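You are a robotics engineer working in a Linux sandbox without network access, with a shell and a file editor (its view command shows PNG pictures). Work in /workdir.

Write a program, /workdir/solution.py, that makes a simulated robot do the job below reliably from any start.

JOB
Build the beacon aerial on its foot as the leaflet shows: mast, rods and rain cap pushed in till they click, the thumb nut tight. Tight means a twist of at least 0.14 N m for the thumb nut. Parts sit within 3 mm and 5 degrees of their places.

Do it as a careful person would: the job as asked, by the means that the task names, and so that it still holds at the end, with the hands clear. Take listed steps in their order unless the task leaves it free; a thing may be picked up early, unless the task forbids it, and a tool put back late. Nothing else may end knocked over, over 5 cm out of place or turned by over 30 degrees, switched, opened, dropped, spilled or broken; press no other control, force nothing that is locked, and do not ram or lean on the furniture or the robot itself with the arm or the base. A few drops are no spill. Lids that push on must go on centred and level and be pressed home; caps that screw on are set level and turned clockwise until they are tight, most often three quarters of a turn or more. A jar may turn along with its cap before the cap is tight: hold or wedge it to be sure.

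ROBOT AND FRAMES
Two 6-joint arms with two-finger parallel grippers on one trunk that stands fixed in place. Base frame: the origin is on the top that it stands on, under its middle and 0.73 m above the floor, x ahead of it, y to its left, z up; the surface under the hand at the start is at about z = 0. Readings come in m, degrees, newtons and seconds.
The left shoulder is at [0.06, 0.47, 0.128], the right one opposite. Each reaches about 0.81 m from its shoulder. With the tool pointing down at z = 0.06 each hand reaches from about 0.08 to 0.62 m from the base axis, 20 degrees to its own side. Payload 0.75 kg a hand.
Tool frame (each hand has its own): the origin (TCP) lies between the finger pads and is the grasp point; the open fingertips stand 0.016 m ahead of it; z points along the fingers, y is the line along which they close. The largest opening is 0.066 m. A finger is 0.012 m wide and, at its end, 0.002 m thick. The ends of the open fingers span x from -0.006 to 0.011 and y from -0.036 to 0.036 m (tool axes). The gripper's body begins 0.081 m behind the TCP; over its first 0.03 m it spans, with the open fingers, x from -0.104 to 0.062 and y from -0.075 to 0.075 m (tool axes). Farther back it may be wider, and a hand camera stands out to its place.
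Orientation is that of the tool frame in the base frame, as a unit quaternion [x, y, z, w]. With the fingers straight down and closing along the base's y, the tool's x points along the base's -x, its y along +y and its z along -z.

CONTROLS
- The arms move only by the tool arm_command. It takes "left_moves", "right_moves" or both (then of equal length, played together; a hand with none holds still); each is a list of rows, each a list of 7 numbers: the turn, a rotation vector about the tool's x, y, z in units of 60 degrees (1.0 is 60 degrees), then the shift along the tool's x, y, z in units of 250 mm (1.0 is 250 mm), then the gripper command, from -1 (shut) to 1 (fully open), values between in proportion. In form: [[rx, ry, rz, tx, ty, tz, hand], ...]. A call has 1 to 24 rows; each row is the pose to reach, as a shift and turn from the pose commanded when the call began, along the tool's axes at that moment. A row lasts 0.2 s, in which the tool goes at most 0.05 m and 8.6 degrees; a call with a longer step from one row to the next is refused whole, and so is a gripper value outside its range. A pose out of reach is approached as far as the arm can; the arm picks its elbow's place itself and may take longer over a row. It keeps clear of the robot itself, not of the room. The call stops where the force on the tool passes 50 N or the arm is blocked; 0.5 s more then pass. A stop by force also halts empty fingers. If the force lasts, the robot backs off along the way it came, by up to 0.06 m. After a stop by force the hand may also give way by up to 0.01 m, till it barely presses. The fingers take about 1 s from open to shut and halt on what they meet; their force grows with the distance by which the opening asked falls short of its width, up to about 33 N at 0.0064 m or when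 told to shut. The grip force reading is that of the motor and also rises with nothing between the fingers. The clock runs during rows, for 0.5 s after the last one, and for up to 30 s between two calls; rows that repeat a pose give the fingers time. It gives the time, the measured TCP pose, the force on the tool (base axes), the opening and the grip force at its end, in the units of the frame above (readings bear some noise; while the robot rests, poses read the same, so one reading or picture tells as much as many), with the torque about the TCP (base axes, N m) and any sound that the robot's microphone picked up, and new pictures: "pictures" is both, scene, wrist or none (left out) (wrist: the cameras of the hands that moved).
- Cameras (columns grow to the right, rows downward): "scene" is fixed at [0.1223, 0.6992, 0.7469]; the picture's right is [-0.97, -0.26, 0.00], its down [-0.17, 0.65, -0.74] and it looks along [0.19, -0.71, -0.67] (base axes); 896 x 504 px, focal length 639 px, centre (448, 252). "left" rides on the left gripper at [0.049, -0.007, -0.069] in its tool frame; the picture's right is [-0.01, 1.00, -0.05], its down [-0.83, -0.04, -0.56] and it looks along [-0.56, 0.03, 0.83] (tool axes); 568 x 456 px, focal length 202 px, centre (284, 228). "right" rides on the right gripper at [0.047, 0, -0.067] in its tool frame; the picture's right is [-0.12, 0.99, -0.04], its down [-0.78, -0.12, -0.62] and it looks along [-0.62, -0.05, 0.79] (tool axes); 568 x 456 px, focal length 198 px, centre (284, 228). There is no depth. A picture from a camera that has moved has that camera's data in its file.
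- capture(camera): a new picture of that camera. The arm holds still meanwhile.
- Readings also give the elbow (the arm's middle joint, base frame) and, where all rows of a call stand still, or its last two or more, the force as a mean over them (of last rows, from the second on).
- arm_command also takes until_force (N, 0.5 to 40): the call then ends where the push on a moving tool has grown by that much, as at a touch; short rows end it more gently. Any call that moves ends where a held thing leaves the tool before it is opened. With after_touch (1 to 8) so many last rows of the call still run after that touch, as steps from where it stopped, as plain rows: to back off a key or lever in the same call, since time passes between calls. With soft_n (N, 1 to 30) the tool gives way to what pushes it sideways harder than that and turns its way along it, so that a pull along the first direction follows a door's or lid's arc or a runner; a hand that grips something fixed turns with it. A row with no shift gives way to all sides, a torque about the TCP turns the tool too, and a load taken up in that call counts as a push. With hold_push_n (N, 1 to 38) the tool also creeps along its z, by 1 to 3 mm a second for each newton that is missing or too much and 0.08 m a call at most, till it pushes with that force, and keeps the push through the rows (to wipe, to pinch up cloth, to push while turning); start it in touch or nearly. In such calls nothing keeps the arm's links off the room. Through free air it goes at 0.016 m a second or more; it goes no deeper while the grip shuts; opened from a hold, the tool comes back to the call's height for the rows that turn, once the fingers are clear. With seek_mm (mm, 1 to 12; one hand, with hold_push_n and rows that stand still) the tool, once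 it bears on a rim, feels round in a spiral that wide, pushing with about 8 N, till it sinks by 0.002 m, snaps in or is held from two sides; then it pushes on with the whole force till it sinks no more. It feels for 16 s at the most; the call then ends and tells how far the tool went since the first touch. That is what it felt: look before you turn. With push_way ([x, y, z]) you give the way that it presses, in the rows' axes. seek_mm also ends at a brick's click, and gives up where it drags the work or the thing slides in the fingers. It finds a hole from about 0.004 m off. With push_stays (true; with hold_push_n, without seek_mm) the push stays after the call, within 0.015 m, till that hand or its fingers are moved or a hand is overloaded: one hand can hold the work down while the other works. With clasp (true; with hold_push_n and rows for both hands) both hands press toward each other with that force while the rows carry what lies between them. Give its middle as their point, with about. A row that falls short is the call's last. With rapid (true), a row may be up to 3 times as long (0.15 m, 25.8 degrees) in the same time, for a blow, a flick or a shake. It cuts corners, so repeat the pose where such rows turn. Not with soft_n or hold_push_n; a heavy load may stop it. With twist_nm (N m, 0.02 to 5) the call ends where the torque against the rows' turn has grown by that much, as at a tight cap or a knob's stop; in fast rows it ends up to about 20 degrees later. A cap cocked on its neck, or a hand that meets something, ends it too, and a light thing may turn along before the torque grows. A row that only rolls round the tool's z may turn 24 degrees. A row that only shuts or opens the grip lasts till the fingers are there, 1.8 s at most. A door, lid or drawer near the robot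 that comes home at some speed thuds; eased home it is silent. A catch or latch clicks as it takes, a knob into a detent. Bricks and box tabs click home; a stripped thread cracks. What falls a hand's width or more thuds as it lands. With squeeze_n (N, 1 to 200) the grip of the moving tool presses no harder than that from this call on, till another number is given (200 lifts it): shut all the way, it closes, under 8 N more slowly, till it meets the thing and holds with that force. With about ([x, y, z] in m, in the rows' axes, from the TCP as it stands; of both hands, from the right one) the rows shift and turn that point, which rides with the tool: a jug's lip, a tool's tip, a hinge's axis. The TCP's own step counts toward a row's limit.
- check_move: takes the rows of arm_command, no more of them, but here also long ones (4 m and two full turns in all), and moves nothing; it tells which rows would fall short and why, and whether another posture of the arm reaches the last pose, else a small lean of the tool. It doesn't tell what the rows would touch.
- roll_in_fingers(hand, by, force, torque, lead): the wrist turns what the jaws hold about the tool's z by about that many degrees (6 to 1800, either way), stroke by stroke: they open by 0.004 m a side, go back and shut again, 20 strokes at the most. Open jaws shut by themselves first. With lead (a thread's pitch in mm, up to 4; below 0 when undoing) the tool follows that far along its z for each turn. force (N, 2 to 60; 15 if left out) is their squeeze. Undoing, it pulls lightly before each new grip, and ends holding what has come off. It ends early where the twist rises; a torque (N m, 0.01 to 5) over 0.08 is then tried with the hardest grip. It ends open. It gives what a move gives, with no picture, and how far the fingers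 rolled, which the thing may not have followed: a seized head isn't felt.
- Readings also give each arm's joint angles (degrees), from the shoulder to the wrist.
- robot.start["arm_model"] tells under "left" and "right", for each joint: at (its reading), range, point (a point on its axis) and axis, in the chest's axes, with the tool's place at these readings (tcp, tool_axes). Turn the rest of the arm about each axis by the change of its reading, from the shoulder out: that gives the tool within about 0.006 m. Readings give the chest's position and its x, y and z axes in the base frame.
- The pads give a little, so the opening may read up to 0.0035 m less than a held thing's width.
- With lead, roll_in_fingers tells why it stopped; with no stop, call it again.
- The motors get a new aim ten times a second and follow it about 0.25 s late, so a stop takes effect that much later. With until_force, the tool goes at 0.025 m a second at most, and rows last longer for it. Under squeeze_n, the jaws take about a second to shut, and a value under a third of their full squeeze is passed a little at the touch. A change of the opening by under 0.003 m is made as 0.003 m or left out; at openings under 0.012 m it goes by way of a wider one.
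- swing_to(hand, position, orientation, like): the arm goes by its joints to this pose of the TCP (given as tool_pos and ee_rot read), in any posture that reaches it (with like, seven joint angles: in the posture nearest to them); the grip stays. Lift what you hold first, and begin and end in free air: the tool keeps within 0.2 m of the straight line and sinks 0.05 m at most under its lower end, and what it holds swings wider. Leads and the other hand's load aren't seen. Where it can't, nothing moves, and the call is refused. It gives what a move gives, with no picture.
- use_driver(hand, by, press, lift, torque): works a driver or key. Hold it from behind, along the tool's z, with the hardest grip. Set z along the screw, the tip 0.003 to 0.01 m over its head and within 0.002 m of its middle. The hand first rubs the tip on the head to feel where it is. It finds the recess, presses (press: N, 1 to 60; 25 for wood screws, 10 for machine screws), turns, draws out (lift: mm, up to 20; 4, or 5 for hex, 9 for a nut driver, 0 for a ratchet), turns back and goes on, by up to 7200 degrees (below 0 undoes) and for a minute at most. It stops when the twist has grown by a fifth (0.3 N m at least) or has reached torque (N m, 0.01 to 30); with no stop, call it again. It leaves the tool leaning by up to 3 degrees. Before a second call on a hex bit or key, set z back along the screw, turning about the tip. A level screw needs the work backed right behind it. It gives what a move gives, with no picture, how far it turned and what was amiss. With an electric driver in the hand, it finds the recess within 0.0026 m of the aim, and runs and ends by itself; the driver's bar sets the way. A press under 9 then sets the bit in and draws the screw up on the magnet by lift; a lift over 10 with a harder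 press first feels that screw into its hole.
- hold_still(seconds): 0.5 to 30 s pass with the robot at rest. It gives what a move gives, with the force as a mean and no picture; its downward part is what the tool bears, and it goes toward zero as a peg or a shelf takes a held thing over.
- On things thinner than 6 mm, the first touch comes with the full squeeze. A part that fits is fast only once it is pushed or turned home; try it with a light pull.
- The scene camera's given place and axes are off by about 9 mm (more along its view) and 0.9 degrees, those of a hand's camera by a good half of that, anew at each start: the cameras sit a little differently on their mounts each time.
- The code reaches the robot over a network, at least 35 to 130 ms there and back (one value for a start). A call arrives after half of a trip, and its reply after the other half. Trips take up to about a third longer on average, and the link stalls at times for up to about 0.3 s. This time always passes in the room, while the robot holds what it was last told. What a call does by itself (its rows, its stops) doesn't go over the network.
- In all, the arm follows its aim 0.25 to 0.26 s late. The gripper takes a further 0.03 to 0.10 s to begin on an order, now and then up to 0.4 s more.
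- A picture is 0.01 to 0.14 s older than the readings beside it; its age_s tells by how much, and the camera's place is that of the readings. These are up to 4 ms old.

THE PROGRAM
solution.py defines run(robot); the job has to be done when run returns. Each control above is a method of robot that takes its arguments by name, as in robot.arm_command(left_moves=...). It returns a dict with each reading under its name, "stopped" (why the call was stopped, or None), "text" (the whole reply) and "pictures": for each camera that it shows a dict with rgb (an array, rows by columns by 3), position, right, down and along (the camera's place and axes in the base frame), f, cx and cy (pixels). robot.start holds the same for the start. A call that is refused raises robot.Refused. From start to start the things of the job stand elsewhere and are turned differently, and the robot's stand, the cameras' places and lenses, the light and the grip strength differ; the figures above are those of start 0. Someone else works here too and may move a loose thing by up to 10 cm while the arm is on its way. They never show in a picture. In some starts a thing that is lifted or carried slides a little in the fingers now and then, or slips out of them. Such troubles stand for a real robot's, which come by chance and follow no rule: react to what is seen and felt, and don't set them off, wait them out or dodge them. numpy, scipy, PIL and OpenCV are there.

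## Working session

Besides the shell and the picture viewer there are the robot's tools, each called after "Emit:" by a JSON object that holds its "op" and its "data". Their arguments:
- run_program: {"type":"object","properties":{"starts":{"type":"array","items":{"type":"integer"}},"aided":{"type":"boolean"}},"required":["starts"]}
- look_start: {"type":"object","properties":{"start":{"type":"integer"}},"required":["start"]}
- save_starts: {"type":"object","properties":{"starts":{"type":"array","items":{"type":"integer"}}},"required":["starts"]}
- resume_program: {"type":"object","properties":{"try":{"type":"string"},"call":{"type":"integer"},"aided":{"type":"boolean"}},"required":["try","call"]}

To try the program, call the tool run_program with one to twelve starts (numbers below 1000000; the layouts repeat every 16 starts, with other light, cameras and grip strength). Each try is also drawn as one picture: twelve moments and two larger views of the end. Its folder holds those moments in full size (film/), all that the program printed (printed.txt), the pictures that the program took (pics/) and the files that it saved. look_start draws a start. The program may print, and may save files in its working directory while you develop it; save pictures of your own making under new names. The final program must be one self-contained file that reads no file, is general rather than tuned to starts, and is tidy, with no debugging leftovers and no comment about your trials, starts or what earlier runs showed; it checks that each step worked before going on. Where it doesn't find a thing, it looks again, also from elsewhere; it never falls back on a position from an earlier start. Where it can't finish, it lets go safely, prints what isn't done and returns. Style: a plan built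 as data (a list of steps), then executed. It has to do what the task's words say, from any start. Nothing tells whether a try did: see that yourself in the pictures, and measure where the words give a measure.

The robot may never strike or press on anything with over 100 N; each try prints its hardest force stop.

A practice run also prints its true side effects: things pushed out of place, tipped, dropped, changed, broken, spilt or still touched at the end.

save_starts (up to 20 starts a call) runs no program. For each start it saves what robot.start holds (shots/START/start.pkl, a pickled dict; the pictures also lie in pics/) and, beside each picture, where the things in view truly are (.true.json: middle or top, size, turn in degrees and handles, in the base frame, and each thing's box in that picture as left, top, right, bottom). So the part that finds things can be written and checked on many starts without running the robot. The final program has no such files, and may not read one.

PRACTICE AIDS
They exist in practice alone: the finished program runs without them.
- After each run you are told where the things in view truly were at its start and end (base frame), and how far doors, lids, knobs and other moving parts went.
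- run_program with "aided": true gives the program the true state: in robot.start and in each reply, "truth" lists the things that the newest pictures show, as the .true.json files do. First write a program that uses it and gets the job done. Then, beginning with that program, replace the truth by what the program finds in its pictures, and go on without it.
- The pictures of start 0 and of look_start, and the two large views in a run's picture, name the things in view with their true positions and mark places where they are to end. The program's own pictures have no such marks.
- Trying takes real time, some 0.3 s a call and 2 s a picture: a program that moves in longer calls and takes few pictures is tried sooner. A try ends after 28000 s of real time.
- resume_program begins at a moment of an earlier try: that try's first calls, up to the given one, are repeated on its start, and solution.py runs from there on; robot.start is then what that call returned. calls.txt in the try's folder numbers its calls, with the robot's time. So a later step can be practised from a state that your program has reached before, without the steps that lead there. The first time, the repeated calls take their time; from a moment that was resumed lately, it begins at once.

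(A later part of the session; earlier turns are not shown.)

```bash
cd /workdir && cat src/grasps.py src/room.py src/paths.py
```

```text
@dataclass(eq=False)
class Grasp:
    """The tool's pose in a thing's frame, the thing's width there, and how well that suits the work."""

    tool: np.ndarray
    width: float
    merit: float

    @property
    def opening(self):
        return min(self.width + 0.019, OPEN)

    def fits(self, width):
        return -0.005 < width - self.width < 0.003


MIDDLE = np.array([0.3, 0, 0])
AERIAL_ROOM = 0.26
GRIP_HEIGHTS = {"reflector hub": 13, "feed hub": 13, "mast": 80, "thumb nut": 10, "rain cap": 13}


def grasps_across(along, width):
    """Grasps of a lying rod from above."""
    return [Grasp(pose(along * Z, turn(Y * rad(90 + lean))) @ spun(rad(flip)) @ pose((-0.003, 0, -depth / 1000)),
                  width, -abs(lean - 15) / 40 - flip / 300 - (depth - 8) / 25)
            for flip, lean, depth in product((0, 180), (-10, 2, 15, 28), (8, 12.5))]


def grasps_on_end(height, width, merits):
    """Grasps of a standing thing, leaning so that the camera is low and sees under it."""
    return [Grasp(pose(height * Z, DOWN @ turn(-Y * rad(lean))) @ pose((-0.0035, 0, -0.015)), width, merit)
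            for lean, merit in merits.items()]


def grasps(name, mm):
    """The grasps by which a thing is carried."""
    width = 2 * max(half for _, half, _, _ in SOLIDS[kind_of(name)]) * mm
    if is_rod(name):
        return grasps_across(31 * mm, width)
    merits = {0: 0, 5: -0.3, 10: -0.7, 15: -1.2} if name == "thumb nut" else {0: -0.9, 15: -0.4, 30: 0, 42: -0.1}
    return grasps_on_end(GRIP_HEIGHTS[name] * mm, width, merits)


def bearings(name, mm):
    """The grasps in which the fingers bear on a shoulder of the thing, so that they cannot slide."""
    if is_rod(name):
        return grasps_across(47 * mm, 8 * mm)
    height, width = {"mast": (101, 14), "rain cap": (32, 0)}.get(name, (13, 50))
    return grasps_on_end(height * mm, width * mm, {0: 0, 8: -0.2, 16: -0.6, 28: -1.2})


@dataclass
class Berth:
    """A pose of a thing, and the shifts from it by which the hand comes and goes."""

    place: np.ndarray
    shifts: list


@dataclass
class Hold:
    """How an arm holds a thing at a berth."""

    arm: Arm
    grasp: Grasp
    spin: np.ndarray
    roll: float
    merit: float

    def merit_with(self, other):
        return self.merit + other.merit - 0.06 * abs(self.roll - other.roll)


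def lying_berth(name, place):
    rise = 0.1 if name == "mast" else 0.055
    return Berth(place, [0.008 * Z, rise / 2 * Z, rise * Z])


def best_hold(room, arm, name, grasp, berth):
    """The best turn of the hand about the thing's axis; nothing if none will do."""
    options = []
    for angle in range(0, 360, 15 if is_round(name) else 90):
        tool = berth.place @ spun(rad(angle)) @ grasp.tool
        if tool[2, 2] < -0.55:
            tools = [tool] + [pose(shift) @ tool for shift in berth.shifts]
            postures = [arm.solve(each) for each in tools]
            ease = min(map(arm.ease, postures))
            merit = grasp.merit - 1.2 * np.exp(-ease / 8) - 2 * tool[2, 1] ** 2 - 0.1 * abs(postures[0][3])
            if ease > 0:
                options.append((merit, angle, postures[0][5], tools))
    best = None
    for merit, angle, roll, tools in sorted(options, key=lambda option: -option[0]):
        if best and merit < best.merit:
            break
        overhead = [arm.raised(tools[-1], height) for height in np.arange(tools[-1][2, 3] + 0.03, 0.2, 0.03)]
        gaps, heights = room.clearance(arm, tools + overhead, grasp.opening, but=[name])
        merit -= 2 * np.exp(-gaps.min() / 0.004)
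        if gaps.min() > 0.002 and heights.min() > 0.001 and not (best and merit < best.merit):
            best = Hold(arm, grasp, spun(rad(angle)), roll, merit)
    return best


def holds(room, name, berth, choices=None):
    """The holds that will do at a berth, best first, by the grasps for carrying unless others are given."""
    choices = product(room.arms, choices or grasps(name, room.belief.mm))
    found = (best_hold(room, arm, name, grasp, berth) for arm, grasp in choices)
    return sorted(filter(None, found), key=lambda hold: -hold.merit)


def free_spots(room, name, near, apart):
    """Poses on the bare table, nearest to a point first, no nearer to the foot than apart."""
    shape, foot = room.belief.shape(name), room.belief["foot"][:3, 3]
    rest = pose(axes=turn(Y * rad(91))) @ pose((-0.0066, 0, -0.031)) if is_rod(name) else np.eye(4)
    points, bodies = shape.edges(X, 0.008)[0], room.bodies([name]) + room.racks
    centres = np.array(list(product(np.arange(0.075, 0.5, 0.025), np.arange(-0.45, 0.46, 0.025), [0])))
    centres = centres[(distances(bodies, centres) > (0.095 if name == "mast" else 0.045)) & (norm(centres - foot) > apart)]
    for centre in centres[np.argsort(norm(centres - near))]:
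        for heading in range(0, 360 if is_rod(name) else 1 if is_round(name) else 90, 30):
            place = pose(centre) @ spun(rad(heading)) @ rest
            if distances(bodies, apply(place, points)).min() > 0.025 and apply(place, points)[:, 0].min() > 0.02:
                yield place


@dataclass
class Carry:
    """The holds with which a thing is taken and given, and the spot on the table where it is left, if any."""

    merit: float
    take: Hold
    give: Hold
    spot: np.ndarray = None


def relays(room, name, takes, gives, spots):
    """Ways to put a thing on one of the spots, so that it can be taken from there with the grasp of one of gives."""
    def leg(ends, spot):
        pairs = ((end, best_hold(room, end.arm, name, end.grasp, lying_berth(name, spot))) for end in ends[:3])
        return next((Carry(end.merit_with(here), end, here) for end, here in pairs if here), None)

    for spot in spots:
        if all(any(norm((spot[:3, 3] - end.arm.shoulder)[:2]) < 0.7 for end in ends[:3]) for ends in (takes, gives)):
            first = leg(takes, spot)
            second = first and leg(gives, spot)
            if second:
                yield Carry(0.5 * first.merit + second.merit - 0.5, first.take, first.give, spot)


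def both_ends(room, name, berth):
    choices = grasps(name, room.belief.mm)
    return [holds(room, name, end, choices) for end in (lying_berth(name, room.belief[name]), berth)]


def plan_carry(room, name, berth, choosy):
    """The best way to take a thing to a berth, or to a spot on the table where it changes hands."""
    takes, gives = both_ends(room, name, berth)
    options = [Carry(take.merit_with(give), take, give) for take, give in product(takes, gives)
               if take.arm is give.arm and take.grasp is give.grasp]
    if takes and gives and not any(option.merit > 2 * gives[0].merit - 0.8 or not choosy for option in options):
        options += islice(relays(room, name, takes, gives, free_spots(room, name, (0.2, 0, 0), 0)), 20)
    return max(options, key=lambda option: option.merit, default=None)


def plan_aside(room, name, berth):
    """The best way to put a thing clear of the aerial, if possible where it can go straight to its berth later."""
    takes, gives = both_ends(room, name, berth)
    for ends in (gives, takes):
        spots = free_spots(room, name, room.belief[name][:3, 3], AERIAL_ROOM)
        options = list(islice(relays(room, name, takes, ends, spots), 12))
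        if options:
            return max(options, key=lambda option: option.merit)
    return None


def sweep_angles(start, end):
    return np.linspace(start, end, int(abs(end - start) / 8) + 2)[1:]


def plan_stroke(room, name, berth):
    """The hold that turns a nut farthest, and the clockwise degrees from it at which a stroke begins and ends."""
    def end(hold, sign):
        angle, before = 0, hold.roll
        while True:
            tool = berth.place @ hold.spin @ spun(-rad(angle + 8 * sign)) @ hold.grasp.tool
            angles = hold.arm.solve(tool)
            if hold.arm.ease(angles) < 0 or abs(angles[5]) > rad(148) or abs(angles[5] - before) > 1:
                return angle
            if room.clearance(hold.arm, [tool], hold.grasp.opening, but=[name])[0] < 0.001:
                return angle
            angle, before = angle + 8 * sign, angles[5]

    strokes = [(hold, end(hold, -1), end(hold, 1)) for hold in holds(room, name, berth)]
    return max(strokes, key=lambda stroke: stroke[2] - stroke[1] + 60 * stroke[0].merit)


ARM_BASE = Shape([("square", 102, 0, 20), ("round", 75, 0, 80), ("round", 60, 0, 165)])
POLE = Shape([("round", 56, 0, 45), ("round", 30, 0, 600)])
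PARKED_HAND = Shape([("square", 85, 215, 500)])
BOARD = Shape([("square", 225, 0, 150)])
RACK_PIECE = Shape([("square", 45, 0, 20)])


def parking(arm):
    return pose((0.27, 0.52 * arm.sign, 0.25), DOWN)


class Room:
    """What the hands have to keep clear of."""

    def __init__(self, belief, arms):
        self.belief, self.arms, self.racks = belief, arms, []
        self.fixtures = [(POLE, np.eye(4))] + [(ARM_BASE, pose(arm.shoulder * [1, 1, 0])) for arm in arms]

    def add_leaflet(self, edge):
        self.fixtures.append((BOARD, edge @ pose(axes=turn(Y * rad(112))) @ pose(-0.08 * X)))

    def add_holder(self, name):
        """Notes the block or the stretch of rack under a thing."""
        place = self.belief[name]
        if name == "mast":
            self.fixtures.append((self.belief.shape("block"), pose(-Z * place[2, 3]) @ place))
        elif is_rod(name):
            heading = spun(np.arctan2(place[1, 2], place[0, 2]))
            self.racks += [(RACK_PIECE, pose(apply(place, along * Z) * [1, 1, 0]) @ heading) for along in (0.1, 0.19)]

    def bodies(self, but=()):
        held = [arm.holds for arm in self.arms]
        return self.fixtures + [(self.belief.shape(name), self.belief[name])
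                                for name in self.belief.things if name not in (*held, *but)]

    def clearance(self, arm, tools, opening, carrying=False, but=()):
        """The least distance from the hand, or what it carries, to anything but the table, for each pose."""
        clouds = [arm.body(tool, opening) for tool in tools]
        points, room = np.array([cloud for cloud, _ in clouds]), clouds[0][1]
        if carrying and arm.holds:
            load = apply(self.belief[arm.holds], self.belief.shape(arm.holds).edges(X, 0.006)[0])
            points, room = np.hstack([points, [apply(tool, load) for tool in tools]]), np.pad(room, (0, len(load)))
        other = next(parking(each)[:3, 3] * [1, 1, 0] for each in self.arms if each is not arm)
        bodies = self.bodies(but) + [(PARKED_HAND, pose(other + ahead * X)) for ahead in (-0.1, 0.05)]
        gaps = distances(bodies, points.reshape(-1, 3)).reshape(len(tools), -1)
        return (gaps - room).min(1), (points[..., 2] - room).min(1)


def distances(bodies, points, enough=0.1):
    gaps = np.full(len(points), enough)
    for shape, frame in bodies:
        extent = max(np.hypot(1.42 * half, high) for _, half, _, high in shape.solids)
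        near = norm(points - frame[:3, 3]) < extent + enough
        if near.any():
            gaps[near] = np.minimum(gaps[near], shape.distance(apply(inverse(frame), points[near])))
    return gaps


ROW_SHIFT, ROW_TURN = 0.045, rad(8.3)


def rows_needed(poses):
    steps = np.array([twist(inverse(a) @ b) for a, b in zip(poses, poses[1:])])
    return np.maximum(norm(steps[:, :3]) / ROW_SHIFT, norm(steps[:, 3:]) / ROW_TURN)


def straight(start, end, pace=1.0):
    """Poses one row apart from start, which is left out, to end."""
    count, whole = int(rows_needed([start, end])[0] / pace) + 1, twist(inverse(start) @ end)
    return [start @ nudge(whole * (row + 1) / count) for row in range(count)]


def sweep(arm, start, end, height, roll_at):
    """Poses from start to end by the joints, no lower than height. The wrist rolls at that share of the way, if given."""
    stops = first, last = arm.solve(start), arm.solve(end)
    if roll_at is not None:
        halt = (first + roll_at * (last - first))[:5]
        stops = first, np.r_[halt, first[5]], np.r_[halt, last[5]], last
    poses = [start]
    for a, b in zip(stops, stops[1:]):
        count = int(8.4 * rows_needed([arm.forward(angles) for angles in np.linspace(a, b, 9)]).max()) + 2
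        for angles in np.linspace(a, b, count)[1:]:
            poses += straight(poses[-1], arm.raised(arm.forward(angles), height))
    return poses[1:]


def route(room, arm, start, end):
    """The lowest way up, across and down from start to end that keeps clear of everything."""
    best, most = None, -np.inf
    for height, roll_at in product((0.1, 0.14, 0.18, 0.22, 0.26, 0.3, 0.34), (None, 0.5, 0, 1)):
        over_start, over_end = arm.raised(start, height), arm.raised(end, height)
        up, down = straight(start, over_start, 0.8), straight(over_end, end, 0.6)
        across = sweep(arm, over_start, over_end, height, roll_at)
        gaps = np.minimum(*room.clearance(arm, [start, *up, *across, *down], arm.width, carrying=True))
        places = np.array([start, *up, *across, *down])[:, :2, 3]
        needed = np.minimum(*(gaps[end] - 0.004 + 0.6 * norm(places - places[end]) for end in (0, -1)))
        spare = min((gaps - np.minimum(needed, 0.028)).min(), min(arm.ease(arm.solve(each)) + 3 for each in across) / 1000)
        if spare > most:
            best, most = up + across + down, spare
        if spare >= 0:
            break
    return best, most
```

```bash
cd /workdir && cat src/arm.py src/belief.py src/parts.py src/geo.py
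```

```text
def box_points(low, high, gap):
    counts = np.ceil((np.subtract(high, low)) / gap).astype(int) + 1
    grid = np.stack(np.meshgrid(*map(np.linspace, low, high, counts)), -1).reshape(-1, 3)
    return grid[((grid == low) | (grid == high)).any(1)] / 1000


HAND_BOXES = (((-46, -75, -100), (22, 75, -78)), ((-32, -38, -160), (32, 38, -100)), ((-25, -32, -225), (25, 32, -160)),
              ((-120, -28, -145), (-40, 28, -92)))
HAND_POINTS = np.vstack([box_points(low, high, 19) for low, high in HAND_BOXES])
CAMERA_POINTS = box_points((-11, -11, -22), (11, 11, 0), 11)
FINGER_SECTIONS = ((16, -0.6, 9.2, 0, 1.6), (8, -3.5, 10.8, 0.8, 5), (0, -6.5, 12.4, 1.6, 9), (-14, -12, 15, 3, 15),
                   (-30, -18, 18, 5, 28), (-46, -24, 20, 6, 32), (-64, -30, 20, 8, 32))
FINGER_POINTS = [(x, out, z) for z, back, front, inner, outer in FINGER_SECTIONS
                 for x in (back, (back + front) / 2, front) for out in (inner, outer)]
OPEN = 0.066
STALL_LAG = 0.05


class Arm:
    """Kinematics of one arm, and what was last read from it and asked of it."""

    ELBOW_BEND = np.arctan(0.2)
    SAG = rad([0, 0.8, 0.2, 0, 0, 0])
    STIFFNESS = np.array([55, 265, 230, 70, 130, 50])
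    EASY = rad([[-140, -80, 28, -100, 15, -168], [140, 66, 170, 100, 121, 168]])

    def __init__(self, side, start):
        model = start["arm_model"][side]
        chain = np.vstack([np.array(model["point"])[[1, 3, 5]], model["tcp"]])
        self.side, self.sign = side, 1 if side == "left" else -1
        self.shoulder = chain[0] + start["chest position"]
        self.lengths = norm(np.diff(chain, axis=0))
        self.take(start)
        self.commanded, self.opening, self.holds = self.read, OPEN, None
        self.friction, self.wound = rad([0.15, 0.55, 0.25, 0.15, 0.15, 0.15]), np.zeros(6)
        self.mount = inverse(self.read) @ Picture(start["pictures"][side]).stated

    def take(self, reply):
        side, mirror = self.side, -self.sign
        self.read = pose(reply[f"{side}_tool_pos"], Rotation.from_quat(reply[f"{side}_ee_rot"]).as_matrix())
        self.angles = rad(np.delete(reply[f"{side}_joint angles"], 2)) * [mirror, 1, 1, mirror, 1, mirror]
        self.width, self.torque = reply[f"{side}_width"], np.array(reply[f"{side}_torque"])
        self.force = np.array(reply[f"{side}_wrist_force"])  # dev

    def order(self, tool):
        """Notes a command, and how far it winds each joint up against its friction."""
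        self.wound = np.clip(self.wound + self.solve(tool) - self.solve(self.commanded), -self.friction, self.friction)
        self.commanded = pose(tool[:3, 3], turn(turn_vector(tool)))

    @property
    def lead(self):
        """How far each joint's command is ahead of its reading."""
        return wrap(self.solve(self.commanded) - self.solve(self.read))

    def chain(self, angles):
        """The tool's pose, and a point and the axis of each joint."""
        upper, fore, hand = self.lengths
        waist = turn(Z * angles[0])
        elbow = self.shoulder + waist @ turn(Y * (angles[1] + self.ELBOW_BEND))[:, 2] * upper
        forearm = waist @ turn(Y * (angles[1] + angles[2])) @ turn(Z * angles[3])
        wrist = elbow + forearm[:, 2] * fore
        tool = forearm @ turn(Y * angles[4]) @ turn(Z * angles[5])
        points = np.array([self.shoulder, self.shoulder, elbow, wrist, wrist, wrist])
        axes = np.array([Z, waist[:, 1], waist[:, 1], forearm[:, 2], forearm[:, 1], tool[:, 2]])
        return pose(wrist + tool[:, 2] * hand, tool), points, axes

    def forward(self, angles):
        return self.chain(angles)[0]

    def rates(self, angles):
        """Shift and turn of the tool, in its own axes, for each joint."""
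        tool, points, axes = self.chain(angles)
        return np.hstack([np.cross(axes, tool[:3, 3] - points) @ tool[:3, :3], axes @ tool[:3, :3]]).T

    def give(self, tool, way):
        """How far the tool gives way for each newton with which it pushes that way."""
        levers = self.rates(self.solve(tool))[:3].T @ (way @ tool[:3, :3])
        return levers ** 2 @ (1 / self.STIFFNESS)

    def solve(self, tool):
        """Joint angles for a pose; a pose out of reach gives the stretched arm."""
        upper, fore, hand = self.lengths
        wrist = tool[:3, 3] - tool[:3, 2] * hand - self.shoulder
        reach = np.clip(norm(wrist), 0.05, upper + fore - 1e-6)
        waist = np.arctan2(wrist[1], wrist[0])
        lift = np.arctan2(norm(wrist[:2]), wrist[2]) - np.arccos((upper ** 2 + reach ** 2 - fore ** 2) / (2 * upper * reach))
        bend = np.arccos((reach ** 2 - upper ** 2 - fore ** 2) / (2 * upper * fore))
        rest = (turn(Z * waist) @ turn(Y * (lift + bend))).T @ tool[:3, :3]
        return np.array([waist, lift - self.ELBOW_BEND, bend + self.ELBOW_BEND, np.arctan2(rest[1, 2], rest[0, 2]),
                         np.arccos(np.clip(rest[2, 2], -1, 1)), np.arctan2(rest[2, 1], -rest[2, 0])])

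    def ease(self, angles):
        """Degrees left to the nearest joint limit, or till the hand's bracket meets the forearm."""
        bracket = max(rad(140) - abs(angles[5]), rad(98) - angles[4])
        return np.degrees(min((angles - self.EASY[0]).min(), (self.EASY[1] - angles).min(), bracket))

    def raised(self, tool, height):
        """The pose lifted to that height, and drawn toward the shoulder if the arm would have to stretch."""
        tool = pose(Z * max(height - tool[2, 3], 0)) @ tool
        wrist = tool[:3, 3] - tool[:3, 2] * self.lengths[2] - self.shoulder
        excess = norm(wrist[:2]) - np.sqrt(max((0.99 * self.lengths[:2].sum()) ** 2 - wrist[2] ** 2, 0.01))
        return pose(-max(excess, 0) * unit(wrist * [1, 1, 0])) @ tool

    def body(self, tool, opening):
        """Points on the hand and forearm, each with the room it needs around it."""
        _, joints, _ = self.chain(self.solve(tool))
        fingers = [Fingers(opening).corners(FINGER_POINTS, side) for side in (1, -1)]
        groups = [(apply(tool, np.vstack(fingers)), 0.0), (apply(tool, HAND_POINTS), 0.009),
                  (apply(tool @ self.mount, CAMERA_POINTS), 0.005), (np.linspace(joints[2], joints[3], 12), 0.04)]
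        return np.vstack([points for points, _ in groups]), np.concatenate([np.full(len(p), r) for p, r in groups])


class Belief:
    """A Kalman filter over the arms' errors, the size of the kit and the poses of the things.

    Poses are in the base frame with z counted from the table; that of a held thing is in its tool's frame.
    """

    ARM_ERRORS = np.r_[rad([1.2, 0.8, 1.0, 2.5, 2.5, 2.5]), 0.002, 0.002, 0.006, rad([0.35] * 3)]
    DRIFT = spread(0.7, 0.2)

    def __init__(self, arms):
        self.values, self.slots, self.covariance, self.seen_from = {}, {}, np.zeros((0, 0)), {}
        self.put("size", np.array([0.97]), np.array([[0.025 ** 2]]))
        for arm in arms:
            self.put(arm.side, np.zeros(12), np.diag(self.ARM_ERRORS ** 2))
            self.put(f"{arm.side} drift", np.zeros(6), self.DRIFT)
            self.seen_from[arm.side] = arm.read

    def __getitem__(self, name):
        return self.values[name]

    @property
    def things(self):
        return [name for name, value in self.values.items() if value.ndim == 2]

    @property
    def mm(self):
        """A millimetre of the drawing, in metres."""
        return self["size"][0] / 1000

    def shape(self, name):
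        kind = kind_of(name)
        return Shape(SOLIDS[kind], MARKS.get(kind, ()), self["size"][0], BLUNT.get(kind, ()))

    def put(self, name, value, covariance):
        if name not in self.slots:
            self.slots[name] = slice(len(self.covariance), len(self.covariance) + len(covariance))
            self.covariance = np.pad(self.covariance, (0, len(covariance)))
        self.values[name] = value
        self.loosen(name, covariance, keep=0)

    def stand(self, name, place, height, slack):
        """Takes a thing to stand level at that height, within about slack of a place, both in mm."""
        level = pose([*place[:2, 3], height * self.mm]) @ spun(np.arctan2(place[1, 0], place[0, 0]))
        self.put(name, level, spread([slack, slack, 0.2], [0.1, 0.1, min(2 * slack, 10)]))

    def adopt(self, name, sightings):
        """Starts afresh on a loose thing from its sightings, the best of them first."""
        place = sightings[0].place
        if is_rod(name):
            self.put(name, place, spread(10, 6))
        else:
            self.stand(name, place, REST_HEIGHTS.get(name, 0), 30)
            self.loosen(name, spread([0, 0, 4], [1.5, 1.5, 0]) * (name == "mast"))
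        for sighting in sightings:
            self.moved(sighting.view.arm)
            self.learn(sighting.view.arm, name, sighting.fit, 30)

    def loosen(self, name, covariance, keep=1.0):
        slot = self.slots[name]
        self.covariance[slot] *= keep
        self.covariance[:, slot] *= keep
        self.covariance[slot, slot] += covariance

    def tool(self, arm):
        """Where the tool truly is."""
        errors = self[arm.side]
        bent = arm.read @ inverse(arm.forward(arm.angles)) @ arm.forward(arm.angles + errors[:6])
        return pose(errors[6:9]) @ bent @ pose(axes=turn(errors[9:])) @ nudge(self[f"{arm.side} drift"])

    def angles(self, arm, tool):
        """The joint readings at which the tool truly has that pose."""
        errors = self[arm.side]
        hand = pose(axes=turn(errors[9:])) @ nudge(self[f"{arm.side} drift"])
        return arm.solve(pose(-errors[6:9]) @ tool @ inverse(hand)) - errors[:6]

    def camera(self, arm):
        return self.tool(arm) @ arm.mount

    def moved(self, arm):
        """Forgets the local part of the arm's error by as much as it has moved since its last picture."""
        gone, name = twist(inverse(self.seen_from[arm.side]) @ arm.read), f"{arm.side} drift"
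        keep = 0.97 * np.exp(-norm(gone[:3]) / 0.25 - norm(gone[3:]) / 1.2)
        self.values[name] = keep * self[name]
        self.loosen(name, (1 - keep ** 2) * self.DRIFT, keep)
        self.seen_from[arm.side] = arm.read

    def in_view(self, arm, name):
        """The thing's pose in the arm's camera, and how that changes with each estimate."""
        held = arm.holds == name
        from_tool = self[name] if held else inverse(self.tool(arm)) @ self[name]
        seen = inverse(arm.mount) @ from_tool
        rates = np.zeros((6, len(self.covariance)))
        rates[:, self.slots[name]] = np.eye(6)
        rates[:3, self.slots["size"]] = inverse(seen)[:3, 3:] / self["size"]
        if not held:
            carry = -adjoint(inverse(from_tool))
            rates[:, self.slots[arm.side]] = np.hstack([carry @ arm.rates(arm.angles), carry[:, :3] @ arm.read[:3, :3].T, carry[:, 3:]])
            rates[:, self.slots[f"{arm.side} drift"]] = carry
        return seen, rates

    def doubt(self, arm, name):
        """Covariance of the thing's pose in the arm's camera."""
        rates = self.in_view(arm, name)[1]
        return rates @ self.covariance @ rates.T

    def learn(self, arm, name, found, limit=np.inf):
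        """Takes in a fit, unless it is too far from what was expected."""
        guess, rates = self.in_view(arm, name)
        spin = nearest_spin(name, found.frame, guess)
        information = adjoint(spin).T @ found.information @ adjoint(spin) * 30 / (30 + found.count)
        seen = pose(found.frame[:3, 3] * self["size"] / found.size, found.frame[:3, :3]) @ spin
        surprise = -twist(inverse(seen) @ guess)
        weight = information @ np.linalg.inv(np.eye(6) + (self.doubt(arm, name) + spread(0.08, 0.08)) @ information)
        if surprise @ weight @ surprise > limit:
            return False
        gain = self.covariance @ rates.T @ weight
        self.covariance -= gain @ rates @ self.covariance
        self.covariance = (self.covariance + self.covariance.T) / 2
        for key in self.values:
            step = gain[self.slots[key]] @ surprise
            self.values[key] = self[key] @ nudge(step) if self[key].ndim == 2 else self[key] + step
        return True


SIDES_OF_HUB = (X, Y, -X, -Y)
ROD = [("round", 2.4, 0.8, 12.1), ("round", 6.4, 12.1, 39.9)]
SOLIDS = {
    "foot": [("square", 55, 0, 6), ("round", 19.8, 6, 38), ("square", 7, 38, 86)],
    "reflector hub": [("square", 25, 0, 26)],
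    "feed hub": [("square", 25, 0, 26), ("round", 17.5, 26, 32)],
    "mast": [("square", 11, 0, 100.5), ("square", 7, 100.5, 123), ("round", 2.8, 123, 145)],
    "block": [("square", 25, 0, 8), ("square", 7, 8, 22)],
    "thumb nut": [("round", 8, 0, 7.4), ("round", 13, 7.4, 15.9)],
    "rain cap": [("round", 21, 0, 24), ("round", 19.1, 24, 27.2)],
    "reflector rod": ROD + [("round", 4, 39.9, 177.5)],
    "dipole rod": ROD + [("round", 4, 39.9, 157.5)],
}
MARKS = {
    "foot": [("round", 2.8, (x, y, 9), Z) for x in (43, -43) for y in (43, -43)],
    "reflector hub": [("square", 7.3, 26 * Z, Z)],
    "feed hub": [("round", 14.8, 32 * Z, Z)] + [("round", 3, 25 * side + 12.5 * Z, side) for side in SIDES_OF_HUB],
    "thumb nut": [("round", 2.8, 15.9 * Z, Z)],
    "reflector rod": [("round", 1.6, 0 * Z, Z)],
    "dipole rod": [("round", 1.6, 0 * Z, Z)],
}
BLUNT = {"rain cap": [24]}
# Ranges of brightness, red over green and green over blue, as logarithms against the table's colour.
TINTS = {
    "grey": ((-1.4, -0.3, -0.45), (0.5, 0.02, 0.0)),
    "black": ((-2.8, -0.3, -0.45), (0.1, 0.06, 0.03)),
    "white": ((0.1, -0.3, -0.45), (1.3, 0.04, 0.08)),
    "silver": ((-0.6, -0.3, -0.45), (1.3, 0.06, 0.1)),
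    "paper": ((-0.7, -0.3, -0.45), (1.0, 0.0, -0.02)),
    "brass": ((-1.0, -0.2, 0.07), (1.0, 0.35, 1.3)),
    "plug": ((-1.0, -0.2, -0.03), (1.0, 0.25, 1.3)),
    "orange": ((-0.5, 0.13, 0.1), (0.9, 1.1, 3.0)),
    "red": ((-0.9, 0.28, -0.5), (0.8, 1.8, 0.8)),
}
RING = np.array([turn(Z * rad(angle))[0] for angle in range(0, 360, 45)])
PATCHES = {
    "foot": {"grey": 38 * RING + 6 * Z},
    "reflector hub": {"black": 18 * RING + 26 * Z},
    "feed hub": {"white": 22 * RING + 26 * Z},
    "mast": {"silver": 9 * RING[::2] + 100 * Z},
    "thumb nut": {"brass": 8 * RING + 16 * Z},
    "rain cap": {"orange": 13 * RING + 24 * Z},
    "reflector rod": {"black": np.outer([18, 24, 30, 36], Z), "plug": np.outer([3, 5, 7], Z)},
    "dipole rod": {"red": np.outer([17, 19, 30, 60], Z), "plug": np.outer([3, 5, 7], Z)},
}


def kind_of(name):
    return name.rstrip(" 0123456789")


def is_rod(name):
    return kind_of(name).endswith("rod")


def is_round(name):
    return SOLIDS[kind_of(name)][0][0] == "round"


def spun(angle):
    return pose(axes=turn(Z * angle))


def nearest_spin(name, frame, other):
    """The turn about the thing's own axis that leaves it looking the same and brings frame nearest to other."""
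    between = frame[:3, :3].T @ other[:3, :3]
    angle = np.arctan2(between[1, 0] - between[0, 1], between[0, 0] + between[1, 1])
    return spun(angle if is_round(name) else np.round(angle / rad(90)) * rad(90))
import re
from copy import copy, deepcopy
from dataclasses import dataclass
from functools import partial
from itertools import islice, product

import cv2
import numpy as np
from scipy.spatial.transform import Rotation

rad = np.radians
X, Y, Z = np.eye(3)
DOWN = np.diag([-1.0, 1.0, -1.0])
EDGE_NOISE = 0.7


def turn(vector):
    return cv2.Rodrigues(np.asarray(vector, float))[0]


def turn_vector(matrix):
    return Rotation.from_matrix(matrix[:3, :3]).as_rotvec()


def pose(place=(0, 0, 0), axes=np.eye(3)):
    result = np.eye(4)
    result[:3, :3], result[:3, 3] = axes, place
    return result


def inverse(frame):
    return pose(-frame[:3, :3].T @ frame[:3, 3], frame[:3, :3].T)


def apply(frame, points):
    return np.asarray(points) @ frame[:3, :3].T + frame[:3, 3]


def norm(vectors):
    return np.linalg.norm(vectors, axis=-1)


def unit(vectors):
    return vectors / np.maximum(norm(vectors), 1e-12)[..., None]


def wrap(angle):
    return (angle + np.pi) % (2 * np.pi) - np.pi
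```

```bash
cd /workdir && cat src/view.py dbg.py d1.py mk.py lg.sh
```

```text
CELL = 0.0015
TABLE = np.stack(np.meshgrid(np.arange(-0.08, 0.72, CELL), np.arange(-0.64, 0.6, CELL), [0], indexing="ij"), -1)[:, :, 0]
REST_HEIGHTS = {"mast": 8, "reflector rod": 20, "dipole rod": 20}
LYING = pose(axes=turn(Y * rad(90)))


class View:
    """A picture from a hand's camera, with the arm as it stood."""

    def __init__(self, belief, arm, data):
        self.belief, self.arm, self.picture = belief, copy(arm), Picture(data)
        Fingers(arm.width).cover(self.picture, inverse(arm.mount))
        pixels = self.pixels(TABLE[60:400:6, 160:700:6]).reshape(-1, 2)
        shown = pixels[self.picture.shows(pixels)]
        self.wood = np.median(self.picture.colours(shown) if len(shown) else self.picture.rgb[0], 0)

    @property
    def camera(self):
        return self.belief.camera(self.arm)

    def pixels(self, points):
        return self.picture.pixels(apply(inverse(self.camera), points))

    def tinted(self, colour, pixels):
        red, green, blue = np.moveaxis(np.log((self.picture.colours(pixels) + 4) / (self.wood + 4)), -1, 0)
        tints = np.maximum(red, blue), red - green, green - blue
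        return np.all([(least < tint) & (tint < most) for tint, least, most in zip(tints, *TINTS[colour])], 0)

    def match(self, points, directions, patches, headings):
        """How well a level outline and its colour patches fit, for each heading and every second cell of the table."""
        pixels = self.pixels(TABLE + Z * np.median(points[:, 2]))
        shown = self.picture.shows(pixels)
        plan = cv2.GaussianBlur(np.log(self.picture.colours(pixels) + 30), (0, 0), 0.6)
        slopes = [cv2.Sobel(plan, -1, *order, scale=1 / 8) for order in ((0, 1), (1, 0))]
        xx, xy, yy = ((slopes[i] * slopes[j]).mean(2) * shown for i, j in ((0, 0), (0, 1), (1, 1)))
        fields = {colour: cv2.dilate(np.uint8(self.tinted(colour, pixels) & shown), None) for colour in patches}
        for slant, angle in enumerate(rad(np.arange(0, 180, 15))):
            along = np.cos(angle) ** 2 * xx + np.sin(2 * angle) * xy + np.sin(angle) ** 2 * yy
            fields[slant] = np.maximum(xx + yy - 5 * along, 0) / (xx + yy + 0.03 ** 2)
        margin, (rows, columns) = int(norm(points[:, :2]).max() / CELL) + 2, shown.shape
        fields = {key: np.pad((250 * field).astype(np.uint16), margin) for key, field in fields.items()}

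        def mean_under(spots, heading, keys):
            cells = np.rint(apply(spun(heading), spots)[:, :2] / CELL).astype(int) + margin
            return sum(fields[key][row:row + rows:2, column:column + columns:2]
                       for (row, column), key in zip(cells, keys)) / np.float32(250 * len(cells))

        scores = []
        for heading in headings:
            slants = np.rint((np.arctan2(directions[:, 1], directions[:, 0]) + heading) / rad(15)).astype(int) % 12
            scores.append(mean_under(points, heading, slants))
            for colour, spots in patches.items():
                scores[-1] *= mean_under(spots, heading, [colour] * len(spots))
        return np.array(scores)

    def likely_places(self, kind):
        """The poses on the table at which such a thing fits best."""
        shape, mm = self.belief.shape(kind), self.belief.mm
        rest = pose(Z * REST_HEIGHTS.get(kind, 0) * mm) @ (LYING if is_rod(kind) else np.eye(4))
        patches = {colour: apply(rest, spots * mm) for colour, spots in PATCHES[kind].items()}
        eye, height = apply(inverse(rest), 20 * Z), np.vstack(list(patches.values()))[0, 2]
        points, directions = shape.edges(eye, 0.012 if kind == "foot" else 0.0035)
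        keep = ~shape.hides(eye, points)
        points, directions = apply(rest, points), directions @ rest[:3, :3].T
        keep &= (np.abs(points[:, 2] - height) < 0.0065) & (np.abs(directions[:, 2]) < 0.8) & (points[:, 0] < 0.09)
        headings = rad(np.arange(0, 360, 5) if is_rod(kind) else [0] if is_round(kind) else np.arange(0, 90, 6))
        scores = self.match(points[keep], directions[keep], patches, headings)
        best = scores.max(0)
        while best.max() > 0.22:
            row, column = np.unravel_index(best.argmax(), best.shape)
            yield pose(TABLE[2 * row, 2 * column]) @ spun(headings[scores[:, row, column].argmax()]) @ rest
            cv2.circle(best, (int(column), int(row)), 6, 0, -1)

    def sight(self, kind, place, prior):
        """Fits such a thing near a place; nothing if the place is out of view."""
        guess, shape = inverse(self.camera) @ place, self.belief.shape(kind)
        if norm(guess[:3, 3]) > 0.52 or visible(self.picture, apply(guess, shape.edges(X, 0.005)[0]), []).mean() < 0.7:
            return None
        found = fit(self.picture, shape, guess, prior)
        for colour, spots in PATCHES[kind].items():
            found.share *= self.tinted(colour, self.picture.pixels(apply(found.frame, spots * self.belief.mm))).mean() >= 0.5
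        return Sighting(self, found)

    def sightings(self, kind):
        """Everything in the picture that has the edges and the colour of such a thing."""
        for place in islice(self.likely_places(kind), 12 if is_rod(kind) or kind == "mast" else 3):
            sighting = self.sight(kind, place, self.range_doubt(place))
            if sighting and sighting.fit.share > 0.5:
                yield sighting

    def range_doubt(self, place):
        """Covariance of a pose that has been seen from here alone."""
        ray = np.r_[apply(inverse(place), self.camera[:3, 3]), 0, 0, 0]
        return spread(2, 3) + np.outer(ray, ray) * 0.025 ** 2


@dataclass
class Sighting:
    view: View
    fit: Fit

    @property
    def place(self):
        return self.view.camera @ self.fit.frame


def support(sightings):
    return sum(max(sighting.fit.share - 0.55, -0.1) for sighting in sightings)


def same_spot(kind, place, other):
    if is_rod(kind):
        middle = apply(inverse(other) @ place, 0.08 * Z)
        return norm(middle[:2]) < 0.02 and abs(middle[2] - 0.08) < 0.15
    return norm(place[:3, 3] - other[:3, 3]) < 0.03


def find(kind, views, taken=()):
    """Yields, best first, the sightings of each such thing that the views agree on, apart from those at taken places."""
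    leads, groups, taken = [], [], list(taken)
    for lead in sorted((s for view in views for s in view.sightings(kind)), key=lambda s: -s.fit.share):
        if len(leads) < (16 if is_rod(kind) else 4) and all(norm(lead.place[:3, 3] - p[:3, 3]) > 0.012 for p in leads):
            leads.append(lead.place)
            group = (view.sight(kind, lead.place, lead.view.range_doubt(lead.place)) for view in views)
            groups.append(sorted(filter(None, group), key=lambda s: -s.fit.share))
    for group in sorted(groups, key=support, reverse=True):
        if support(group) > 0.15 and not any(same_spot(kind, group[0].place, place) for place in taken):
            taken.append(group[0].place)
            yield [sighting for sighting in group if sighting.fit.share > 0.55]


def find_leaflet(views):
    """The middle of the leaflet's lower edge, with x pointing behind it."""
    points, directions = line(-0.2 * Y + 0.003 * Z, 0.2 * Y + 0.003 * Z, 0.008)
    headings = rad(np.arange(-36, 36.1, 1.5))
    scores = sum(view.match(points, directions, {"paper": points + 0.01 * X}, headings) ** 0.5 for view in views)
    scores[:, TABLE[::2, 0, 0] < 0.35] = 0
    index, row, column = np.unravel_index(scores.argmax(), scores.shape)
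    return pose(TABLE[2 * row, 2 * column]) @ spun(headings[index])


# ---- development hooks
import pickle, base64, zlib, traceback
np.set_printoptions(precision=1, suppress=True, linewidth=200)
_log = open('log.txt', 'w'); _n = [0]; _t = [0]; _views = []; _truth = [[]]
def note(*a): print('[%d %.0fs]' % (_n[0], _t[0]), *a, file=_log, flush=True)
_take = Rig.take
def _take2(self, reply):
    _n[0] += 1; _t[0] = reply['time_s']
    if reply.get('pictures'): _truth[0] = reply.get('truth', [])
    extra = [l for l in reply['text'].split('\n') if l.strip() and not l.startswith(('time_s', 'left_', 'right_', 'chest', 'stops so far')) and 'icture' not in l and 'joints allow' not in l]
    if extra: note('TEXT', extra)
    return _take(self, reply)
Rig.take = _take2
_last = [None]
def report(b, tag, step):
    d = b.offset(step); note(tag, step.part, d[:3, 3] * 1e3, np.degrees(turn_vector(d @ nearest_spin(step.part, d, np.eye(4)))))
def truth_of(name): return [(t['yaw'], t['foot_top_z'][0]) for t in _truth[0] if t['name'] == name]
_track = Rig.track
def _track2(self, view, name, *a, **k):
    ok = _track(self, view, name, *a, **k); shape, guess, f, bl = _last[0]; d = twist(inverse(guess) @ f.frame); p = view.picture
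    note('  track', name, 'ok' if ok else 'NO', '%.2f/%d' % (f.share, f.count), d[:3] * 1e3, np.degrees(d[3:]), 's %.3f' % self.belief['size'][0])
    if not hasattr(view, 'im'):
        view.im = cv2.resize((255 * (p.rgb[:, :, ::-1] / 255) ** .7).astype(np.uint8), None, fx=2, fy=2, interpolation=cv2.INTER_CUBIC)
        view.rec = dict(data=view.data, mount=view.arm.mount, width=view.arm.width, holds=view.arm.holds, side=view.arm.side, fits={}, truth=_truth[0])
    for q in p.pixels(outline(p, shape, f.frame, bl)[0]): cv2.circle(view.im, tuple(np.rint(q * 2 + .5).astype(int).tolist()), 1, (0, 255, 0) if ok else (0, 0, 255), -1)
    view.rec['fits'][name] = dict(frame=f.frame, guess=guess, share=f.share, size=f.size, blockers=[(s.solids, fr) for s, fr in bl]); view.rec['camera'] = view.camera
    cv2.imwrite('o%04d.jpg' % view.n, view.im); pickle.dump(view.rec, open('v%04d.pkl' % view.n, 'wb'))
    return ok
Rig.track = _track2
_vinit = View.__init__
def _vinit2(self, belief, arm, data): _vinit(self, belief, arm, data); self.data = data; self.n = _n[0]
View.__init__ = _vinit2
def checkpoint(b, index):
    plain = lambda bodies: [(s.__dict__, f) for s, f in bodies]
    rest = {k: v for k, v in b.__dict__.items() if k not in ('robot', 'arms', 'belief', 'room', 'views', 'hold')}
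    rest['hold'] = b.hold and (b.arms.index(b.hold.arm), b.hold.grasp.__dict__, b.hold.spin)
    pickle.dump(dict(n=_n[0], index=index, arms=[a.__dict__ for a in b.arms], belief=b.belief.__dict__, fixtures=plain(b.room.fixtures), racks=plain(b.room.racks), rest=rest), open('state%d.pkl' % index, 'wb'))
    note('CHECKPOINT', index)
def restore(robot, blob):
    s = pickle.loads(zlib.decompress(base64.b64decode(blob)))
    def make(cls, d): o = cls.__new__(cls); o.__dict__.update(d); return o
    b = make(Builder, s['rest']); b.robot = robot; b.arms = [make(Arm, {**Arm(d['side'], pickle.loads(MODEL)).__dict__, **d}) for d in s['arms']]; b.belief = make(Belief, s['belief']); b.room = Room(b.belief, b.arms)
    b.room.fixtures, b.room.racks = ([(make(Shape, dict(d, blunt=[])), f) for d, f in s[k]] for k in ('fixtures', 'racks')); _n[0] = s['n']
    h = s['rest'].get('hold'); b.hold = h and Hold(b.arms[h[0]], make(Grasp, h[1]), h[2], 0, 0)
    for a in b.arms: old = a.read; a.take(robot.start); note('restore off', (a.read - old)[:3, 3] * 1e3)
    return b, s['index']
_play = Rig.play; _moves = []
def _play2(self, arm, poses, **k):
    try: return _play(self, arm, poses, **k)
    finally:
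        _moves.append(dict(n=_n[0], side=arm.side, cmd=arm.solve(poses[-1]), q=arm.solve(arm.read), angles=arm.angles, force=arm.force, rows=len(poses), holds=arm.holds, read=arm.read))
        if len(_moves) % 20 == 0: pickle.dump(_moves, open('moves.pkl', 'wb'))
Rig.play = _play2
def run(robot):
    if STATE: b,i0=restore(robot,STATE); i0=b.__dict__.get('at',i0)
    else: b=Builder(robot); i0=None
    try:
        if i0 is None: b.take_stock(); b.at=-1; checkpoint(b,99); i0=-1
        if i0<0:
            way=b.in_the_way(); note('ASIDE',way)
            for name in way: b.persist(b.set_aside,name)
        for i in range(max(i0,0),13):
            if i!=i0: b.clicked=False
            b.at=i; checkpoint(b,i)
            if not b.persist(b.mount,PLAN[i]): note('FAILED',i); break
        else: note('ALL DONE'); b.at=13; checkpoint(b,13)
    except Trouble as t: note('FAILED',t)
    b.stand_back()
"""python3 mk.py driver.py [statefile]  -> dev solution.py ;  python3 mk.py -> final"""
import sys,base64,zlib,pickle
ORDER='geo shape fit parts arm belief view room paths grasps rig handle build'.split()
s=''.join(open(f'src/{n}.py').read() for n in ORDER)
if len(sys.argv)>1:
    s+=open('dbg.py').read(); st=None
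    if len(sys.argv)>2: raw=open(sys.argv[2],'rb').read(); st=base64.b64encode(zlib.compress(raw)); print('resume at call',pickle.loads(raw)['n'])
    m=pickle.load(open('shots/4/start.pkl','rb'))
    for p in m['pictures'].values(): p['rgb']=[[[0]*3]*8]*8
    s+=f'STATE={st!r}\nMODEL={pickle.dumps(m)!r}\n'+open(sys.argv[1]).read()+'''
_run=run
def run(robot):
    try: _run(robot)
    except Exception: note('CRASH',traceback.format_exc())
'''
else: s=''.join(l for l in s.splitlines(True) if not l.rstrip().endswith('# dev'))
open('solution.py','w').write(s); compile(s,'solution.py','exec'); print(len(s.split('\n')),'lines')
#!/bin/bash
for d in "$@"; do echo "== $d"; grep -A12 CRASH $d/log.txt | tail -12; grep "ASIDE\|PLAN\|TRY\|RESULT\|TROUBLE\|FAILED\|DONE\|LOCATED\|PRESS\|STROKE\|TEXT\|route" $d/log.txt | grep -v "\['heard: snap'\]" | cut -c1-170; done
```

```bash
cd /workdir && ./lg.sh runs/024_start0 | grep -v "stops so far" | cut -c1-140; grep -v "stops so far" runs/024_start0/log.txt | awk -F'[[ ]' '$2>=548 && $2<=585' | cut -c1-150
```

```text
== runs/024_start0
[22 40s] ASIDE ['thumb nut', 'rain cap']
[22 40s] PLAN thumb nut left -1.1 [ 75. 200.   0.]
[50 108s] PLAN rain cap right -0.8 [ 100. -150.    0.]
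[79 150s] PLAN reflector hub left -0.4 None
[87 166s] LOCATED reflector hub [417.7  17.8   0.9] 0.6804546073227167 was [485.6  48.4  -0. ]
[87 166s] PLAN reflector hub left -0.5 None
[121 209s] TRY reflector hub (0, 0) gap 34.5 False
[151 239s] TRY reflector hub (0, 0) gap -0.9 False
[155 244s] RESULT reflector hub [ 0.5 -0.2 -1.1] [-0.   0.3  0.3]
[155 244s] PLAN reflector rod 1 left -1.5 [134.6  26.7   7.1]
[176 278s] PLAN reflector rod 1 right -0.7 None
[211 328s] TRY reflector rod 1 (0, 0) gap -0.3 True
[215 332s] RESULT reflector rod 1 [ 0.1  0.1 -0.1] [-0.1  0.1  0. ]
[215 332s] PLAN reflector rod 2 left -0.3 None
[248 380s] TRY reflector rod 2 (0, 0) gap -0.1 True
[252 385s] RESULT reflector rod 2 [0.4 0.  0.2] [-0.  0.  0.]
[252 385s] PLAN reflector rod 3 left -0.4 None
[280 422s] TRY reflector rod 3 (0, 0) gap -0.3 True
[284 427s] RESULT reflector rod 3 [ 0.4  0.  -0.3] [-0.1  1.8 -0. ]
[284 427s] PLAN reflector rod 4 left -0.6 None
[315 469s] TRY reflector rod 4 (0, 0) gap -0.7 True
[319 474s] RESULT reflector rod 4 [ 0.3 -0.1  0.2] [-0.1 -0.   0. ]
[319 474s] PLAN mast right -0.1 None
[360 531s] TRY mast (0, 0) gap -0.6 True
[364 536s] RESULT mast [-0.3  0.2 -0. ] [-0.2 -0.3 -0. ]
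[364 536s] PLAN feed hub left -0.7 None
[409 594s] TRY feed hub (0, 0) gap 1.6 False
[413 598s] RESULT feed hub [ 0.7 -0.1  1.2] [ 0.2 -0.  -0. ]
[413 598s] PLAN thumb nut left -1.0 None
[446 645s] TRY thumb nut (0, 0) gap 3.0 False
[450 650s] RESULT thumb nut [-0.6  0.6  3.2] [-0.2 -0.5  0. ]
[450 650s] STROKE left -256 16 -0.8009888154410632
[530 840s] TEXT ['stopped in row 3 (left hand): the torque grew by the amount asked; the commanded pose is now the measured one']
[542 851s] RESULT thumb nut [ 0.5 -0.1 -1.4] [-0.3  1.8  0. ]
[542 851s] PLAN dipole rod 1 right -1.6 [134.6  51.7   7.1]
[569 899s] PLAN dipole rod 1 left -0.5 None
[578 920s] LOCATED dipole rod 1 [114.4  86.2   8.3] 0.6475633528265106 was [135.1  52.7  14.3]
[578 920s] PLAN dipole rod 1 left -1.4 None
[619 977s] TRY dipole rod 1 (0, 0) gap -1.0 True
[623 982s] RESULT dipole rod 1 [0.3 0.1 1.3] [ 0.1  1.5 -0. ]
[623 982s] PLAN dipole rod 2 right -1.6 None
[656 1031s] TRY dipole rod 2 (0, 0) gap -0.6 True
[660 1036s] RESULT dipole rod 2 [-0.5 -0.2  0.8] [-1.1 -2.4 -0. ]
[660 1036s] PLAN dipole rod 3 right -0.6 None
[694 1085s] TRY dipole rod 3 (0, 0) gap 11.1 False
[716 1110s] TRY dipole rod 3 (0, 0) gap -0.7 True
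[720 1115s] RESULT dipole rod 3 [ 0.3  0.1 -0.1] [-0.1  0.7  0. ]
[720 1115s] PLAN dipole rod 4 right -0.6 None
[747 1154s] TRY dipole rod 4 (0, 0) gap 11.0 False
[768 1176s] TRY dipole rod 4 (0, 0) gap -0.5 True
[772 1181s] RESULT dipole rod 4 [ 0.3 -0.   0.3] [-0.   0.4 -0. ]
[772 1181s] PLAN rain cap right -0.4 None
[772 1181s] route right 51 spare -10
[785 1207s] route right 30 spare -2
[812 1242s] TRY rain cap (0, 0) gap -0.5 True
[816 1247s] RESULT rain cap [ 0.2  0.1 -0.3] [-0.2  0.6 -0. ]
[816 1247s] ALL DONE
[549 872s]   track dipole rod 1 ok 0.95/167 [-0.2  0.   0.1] [ 0.1 -0.1 -0. ] s 0.987
[551 874s] grip dipole rod 1 11.5 of 12.6
[553 877s]   track dipole rod 1 ok 0.93/142 [0.5 0.3 0. ] [ 0.2 -0.1  0. ] s 0.987
[555 882s]   track dipole rod 1 ok 0.89/139 [ 0.3 -0.  -0.1] [-0.  -1.4 -0. ] s 0.987
[556 884s] inch gap 8.1 lat [-1.1  0.3  0. ] F 4.4
[557 885s] inch gap 7.3 lat [-0.9 -0.   0. ] F 5.5
[558 886s] inch gap 7.2 lat [-0.9 -1.1  0. ] F 6.8
[559 887s] inch gap 7.2 lat [-0.9 -1.1  0. ] F 9.9
[560 888s] inch gap 7.2 lat [-0.9 -1.1  0. ] F 11.1
[561 889s] inch gap 7.2 lat [-0.9 -1.1  0. ] F 11.0
[562 890s] inch gap 7.2 lat [-0.8 -1.1  0. ] F 13.4
[563 892s] inch gap 7.2 lat [-0.8 -1.1  0. ] F 16.8
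[564 893s] inch gap 7.2 lat [-0.8 -1.1  0. ] F 17.7
[565 894s] inch gap 7.2 lat [-0.8 -1.1  0. ] F 17.8
[566 895s] push gap 7.1 lat [-0.8 -1.   0. ] rot [-0.1  0.  -0.1] F 1.4 of 0 [-0.7  1.2 -1.4]
[569 899s] PLAN dipole rod 1 left -0.5 None
[574 913s]   track dipole rod 1 NO 0.25/25 [ 0.8 -7.1 -0.4] [ 5.1  2.9 -0. ] s 0.987
[578 920s] LOCATED dipole rod 1 [114.4  86.2   8.3] 0.6475633528265106 was [135.1  52.7  14.3]
[578 920s] PLAN dipole rod 1 left -1.4 None
[580 927s]   track dipole rod 1 ok 0.81/85 [ 2.6 -0.1  1.1] [ 0.1 -1.4  0. ] s 0.987
[582 929s]   track dipole rod 1 ok 0.86/121 [0.7 0.1 0.4] [ 0.1 -0.4  0. ] s 0.987
[584 931s]   track dipole rod 1 ok 0.80/137 [-0.4  0.   0. ] [ 0.1 -0.1 -0. ] s 0.987
```

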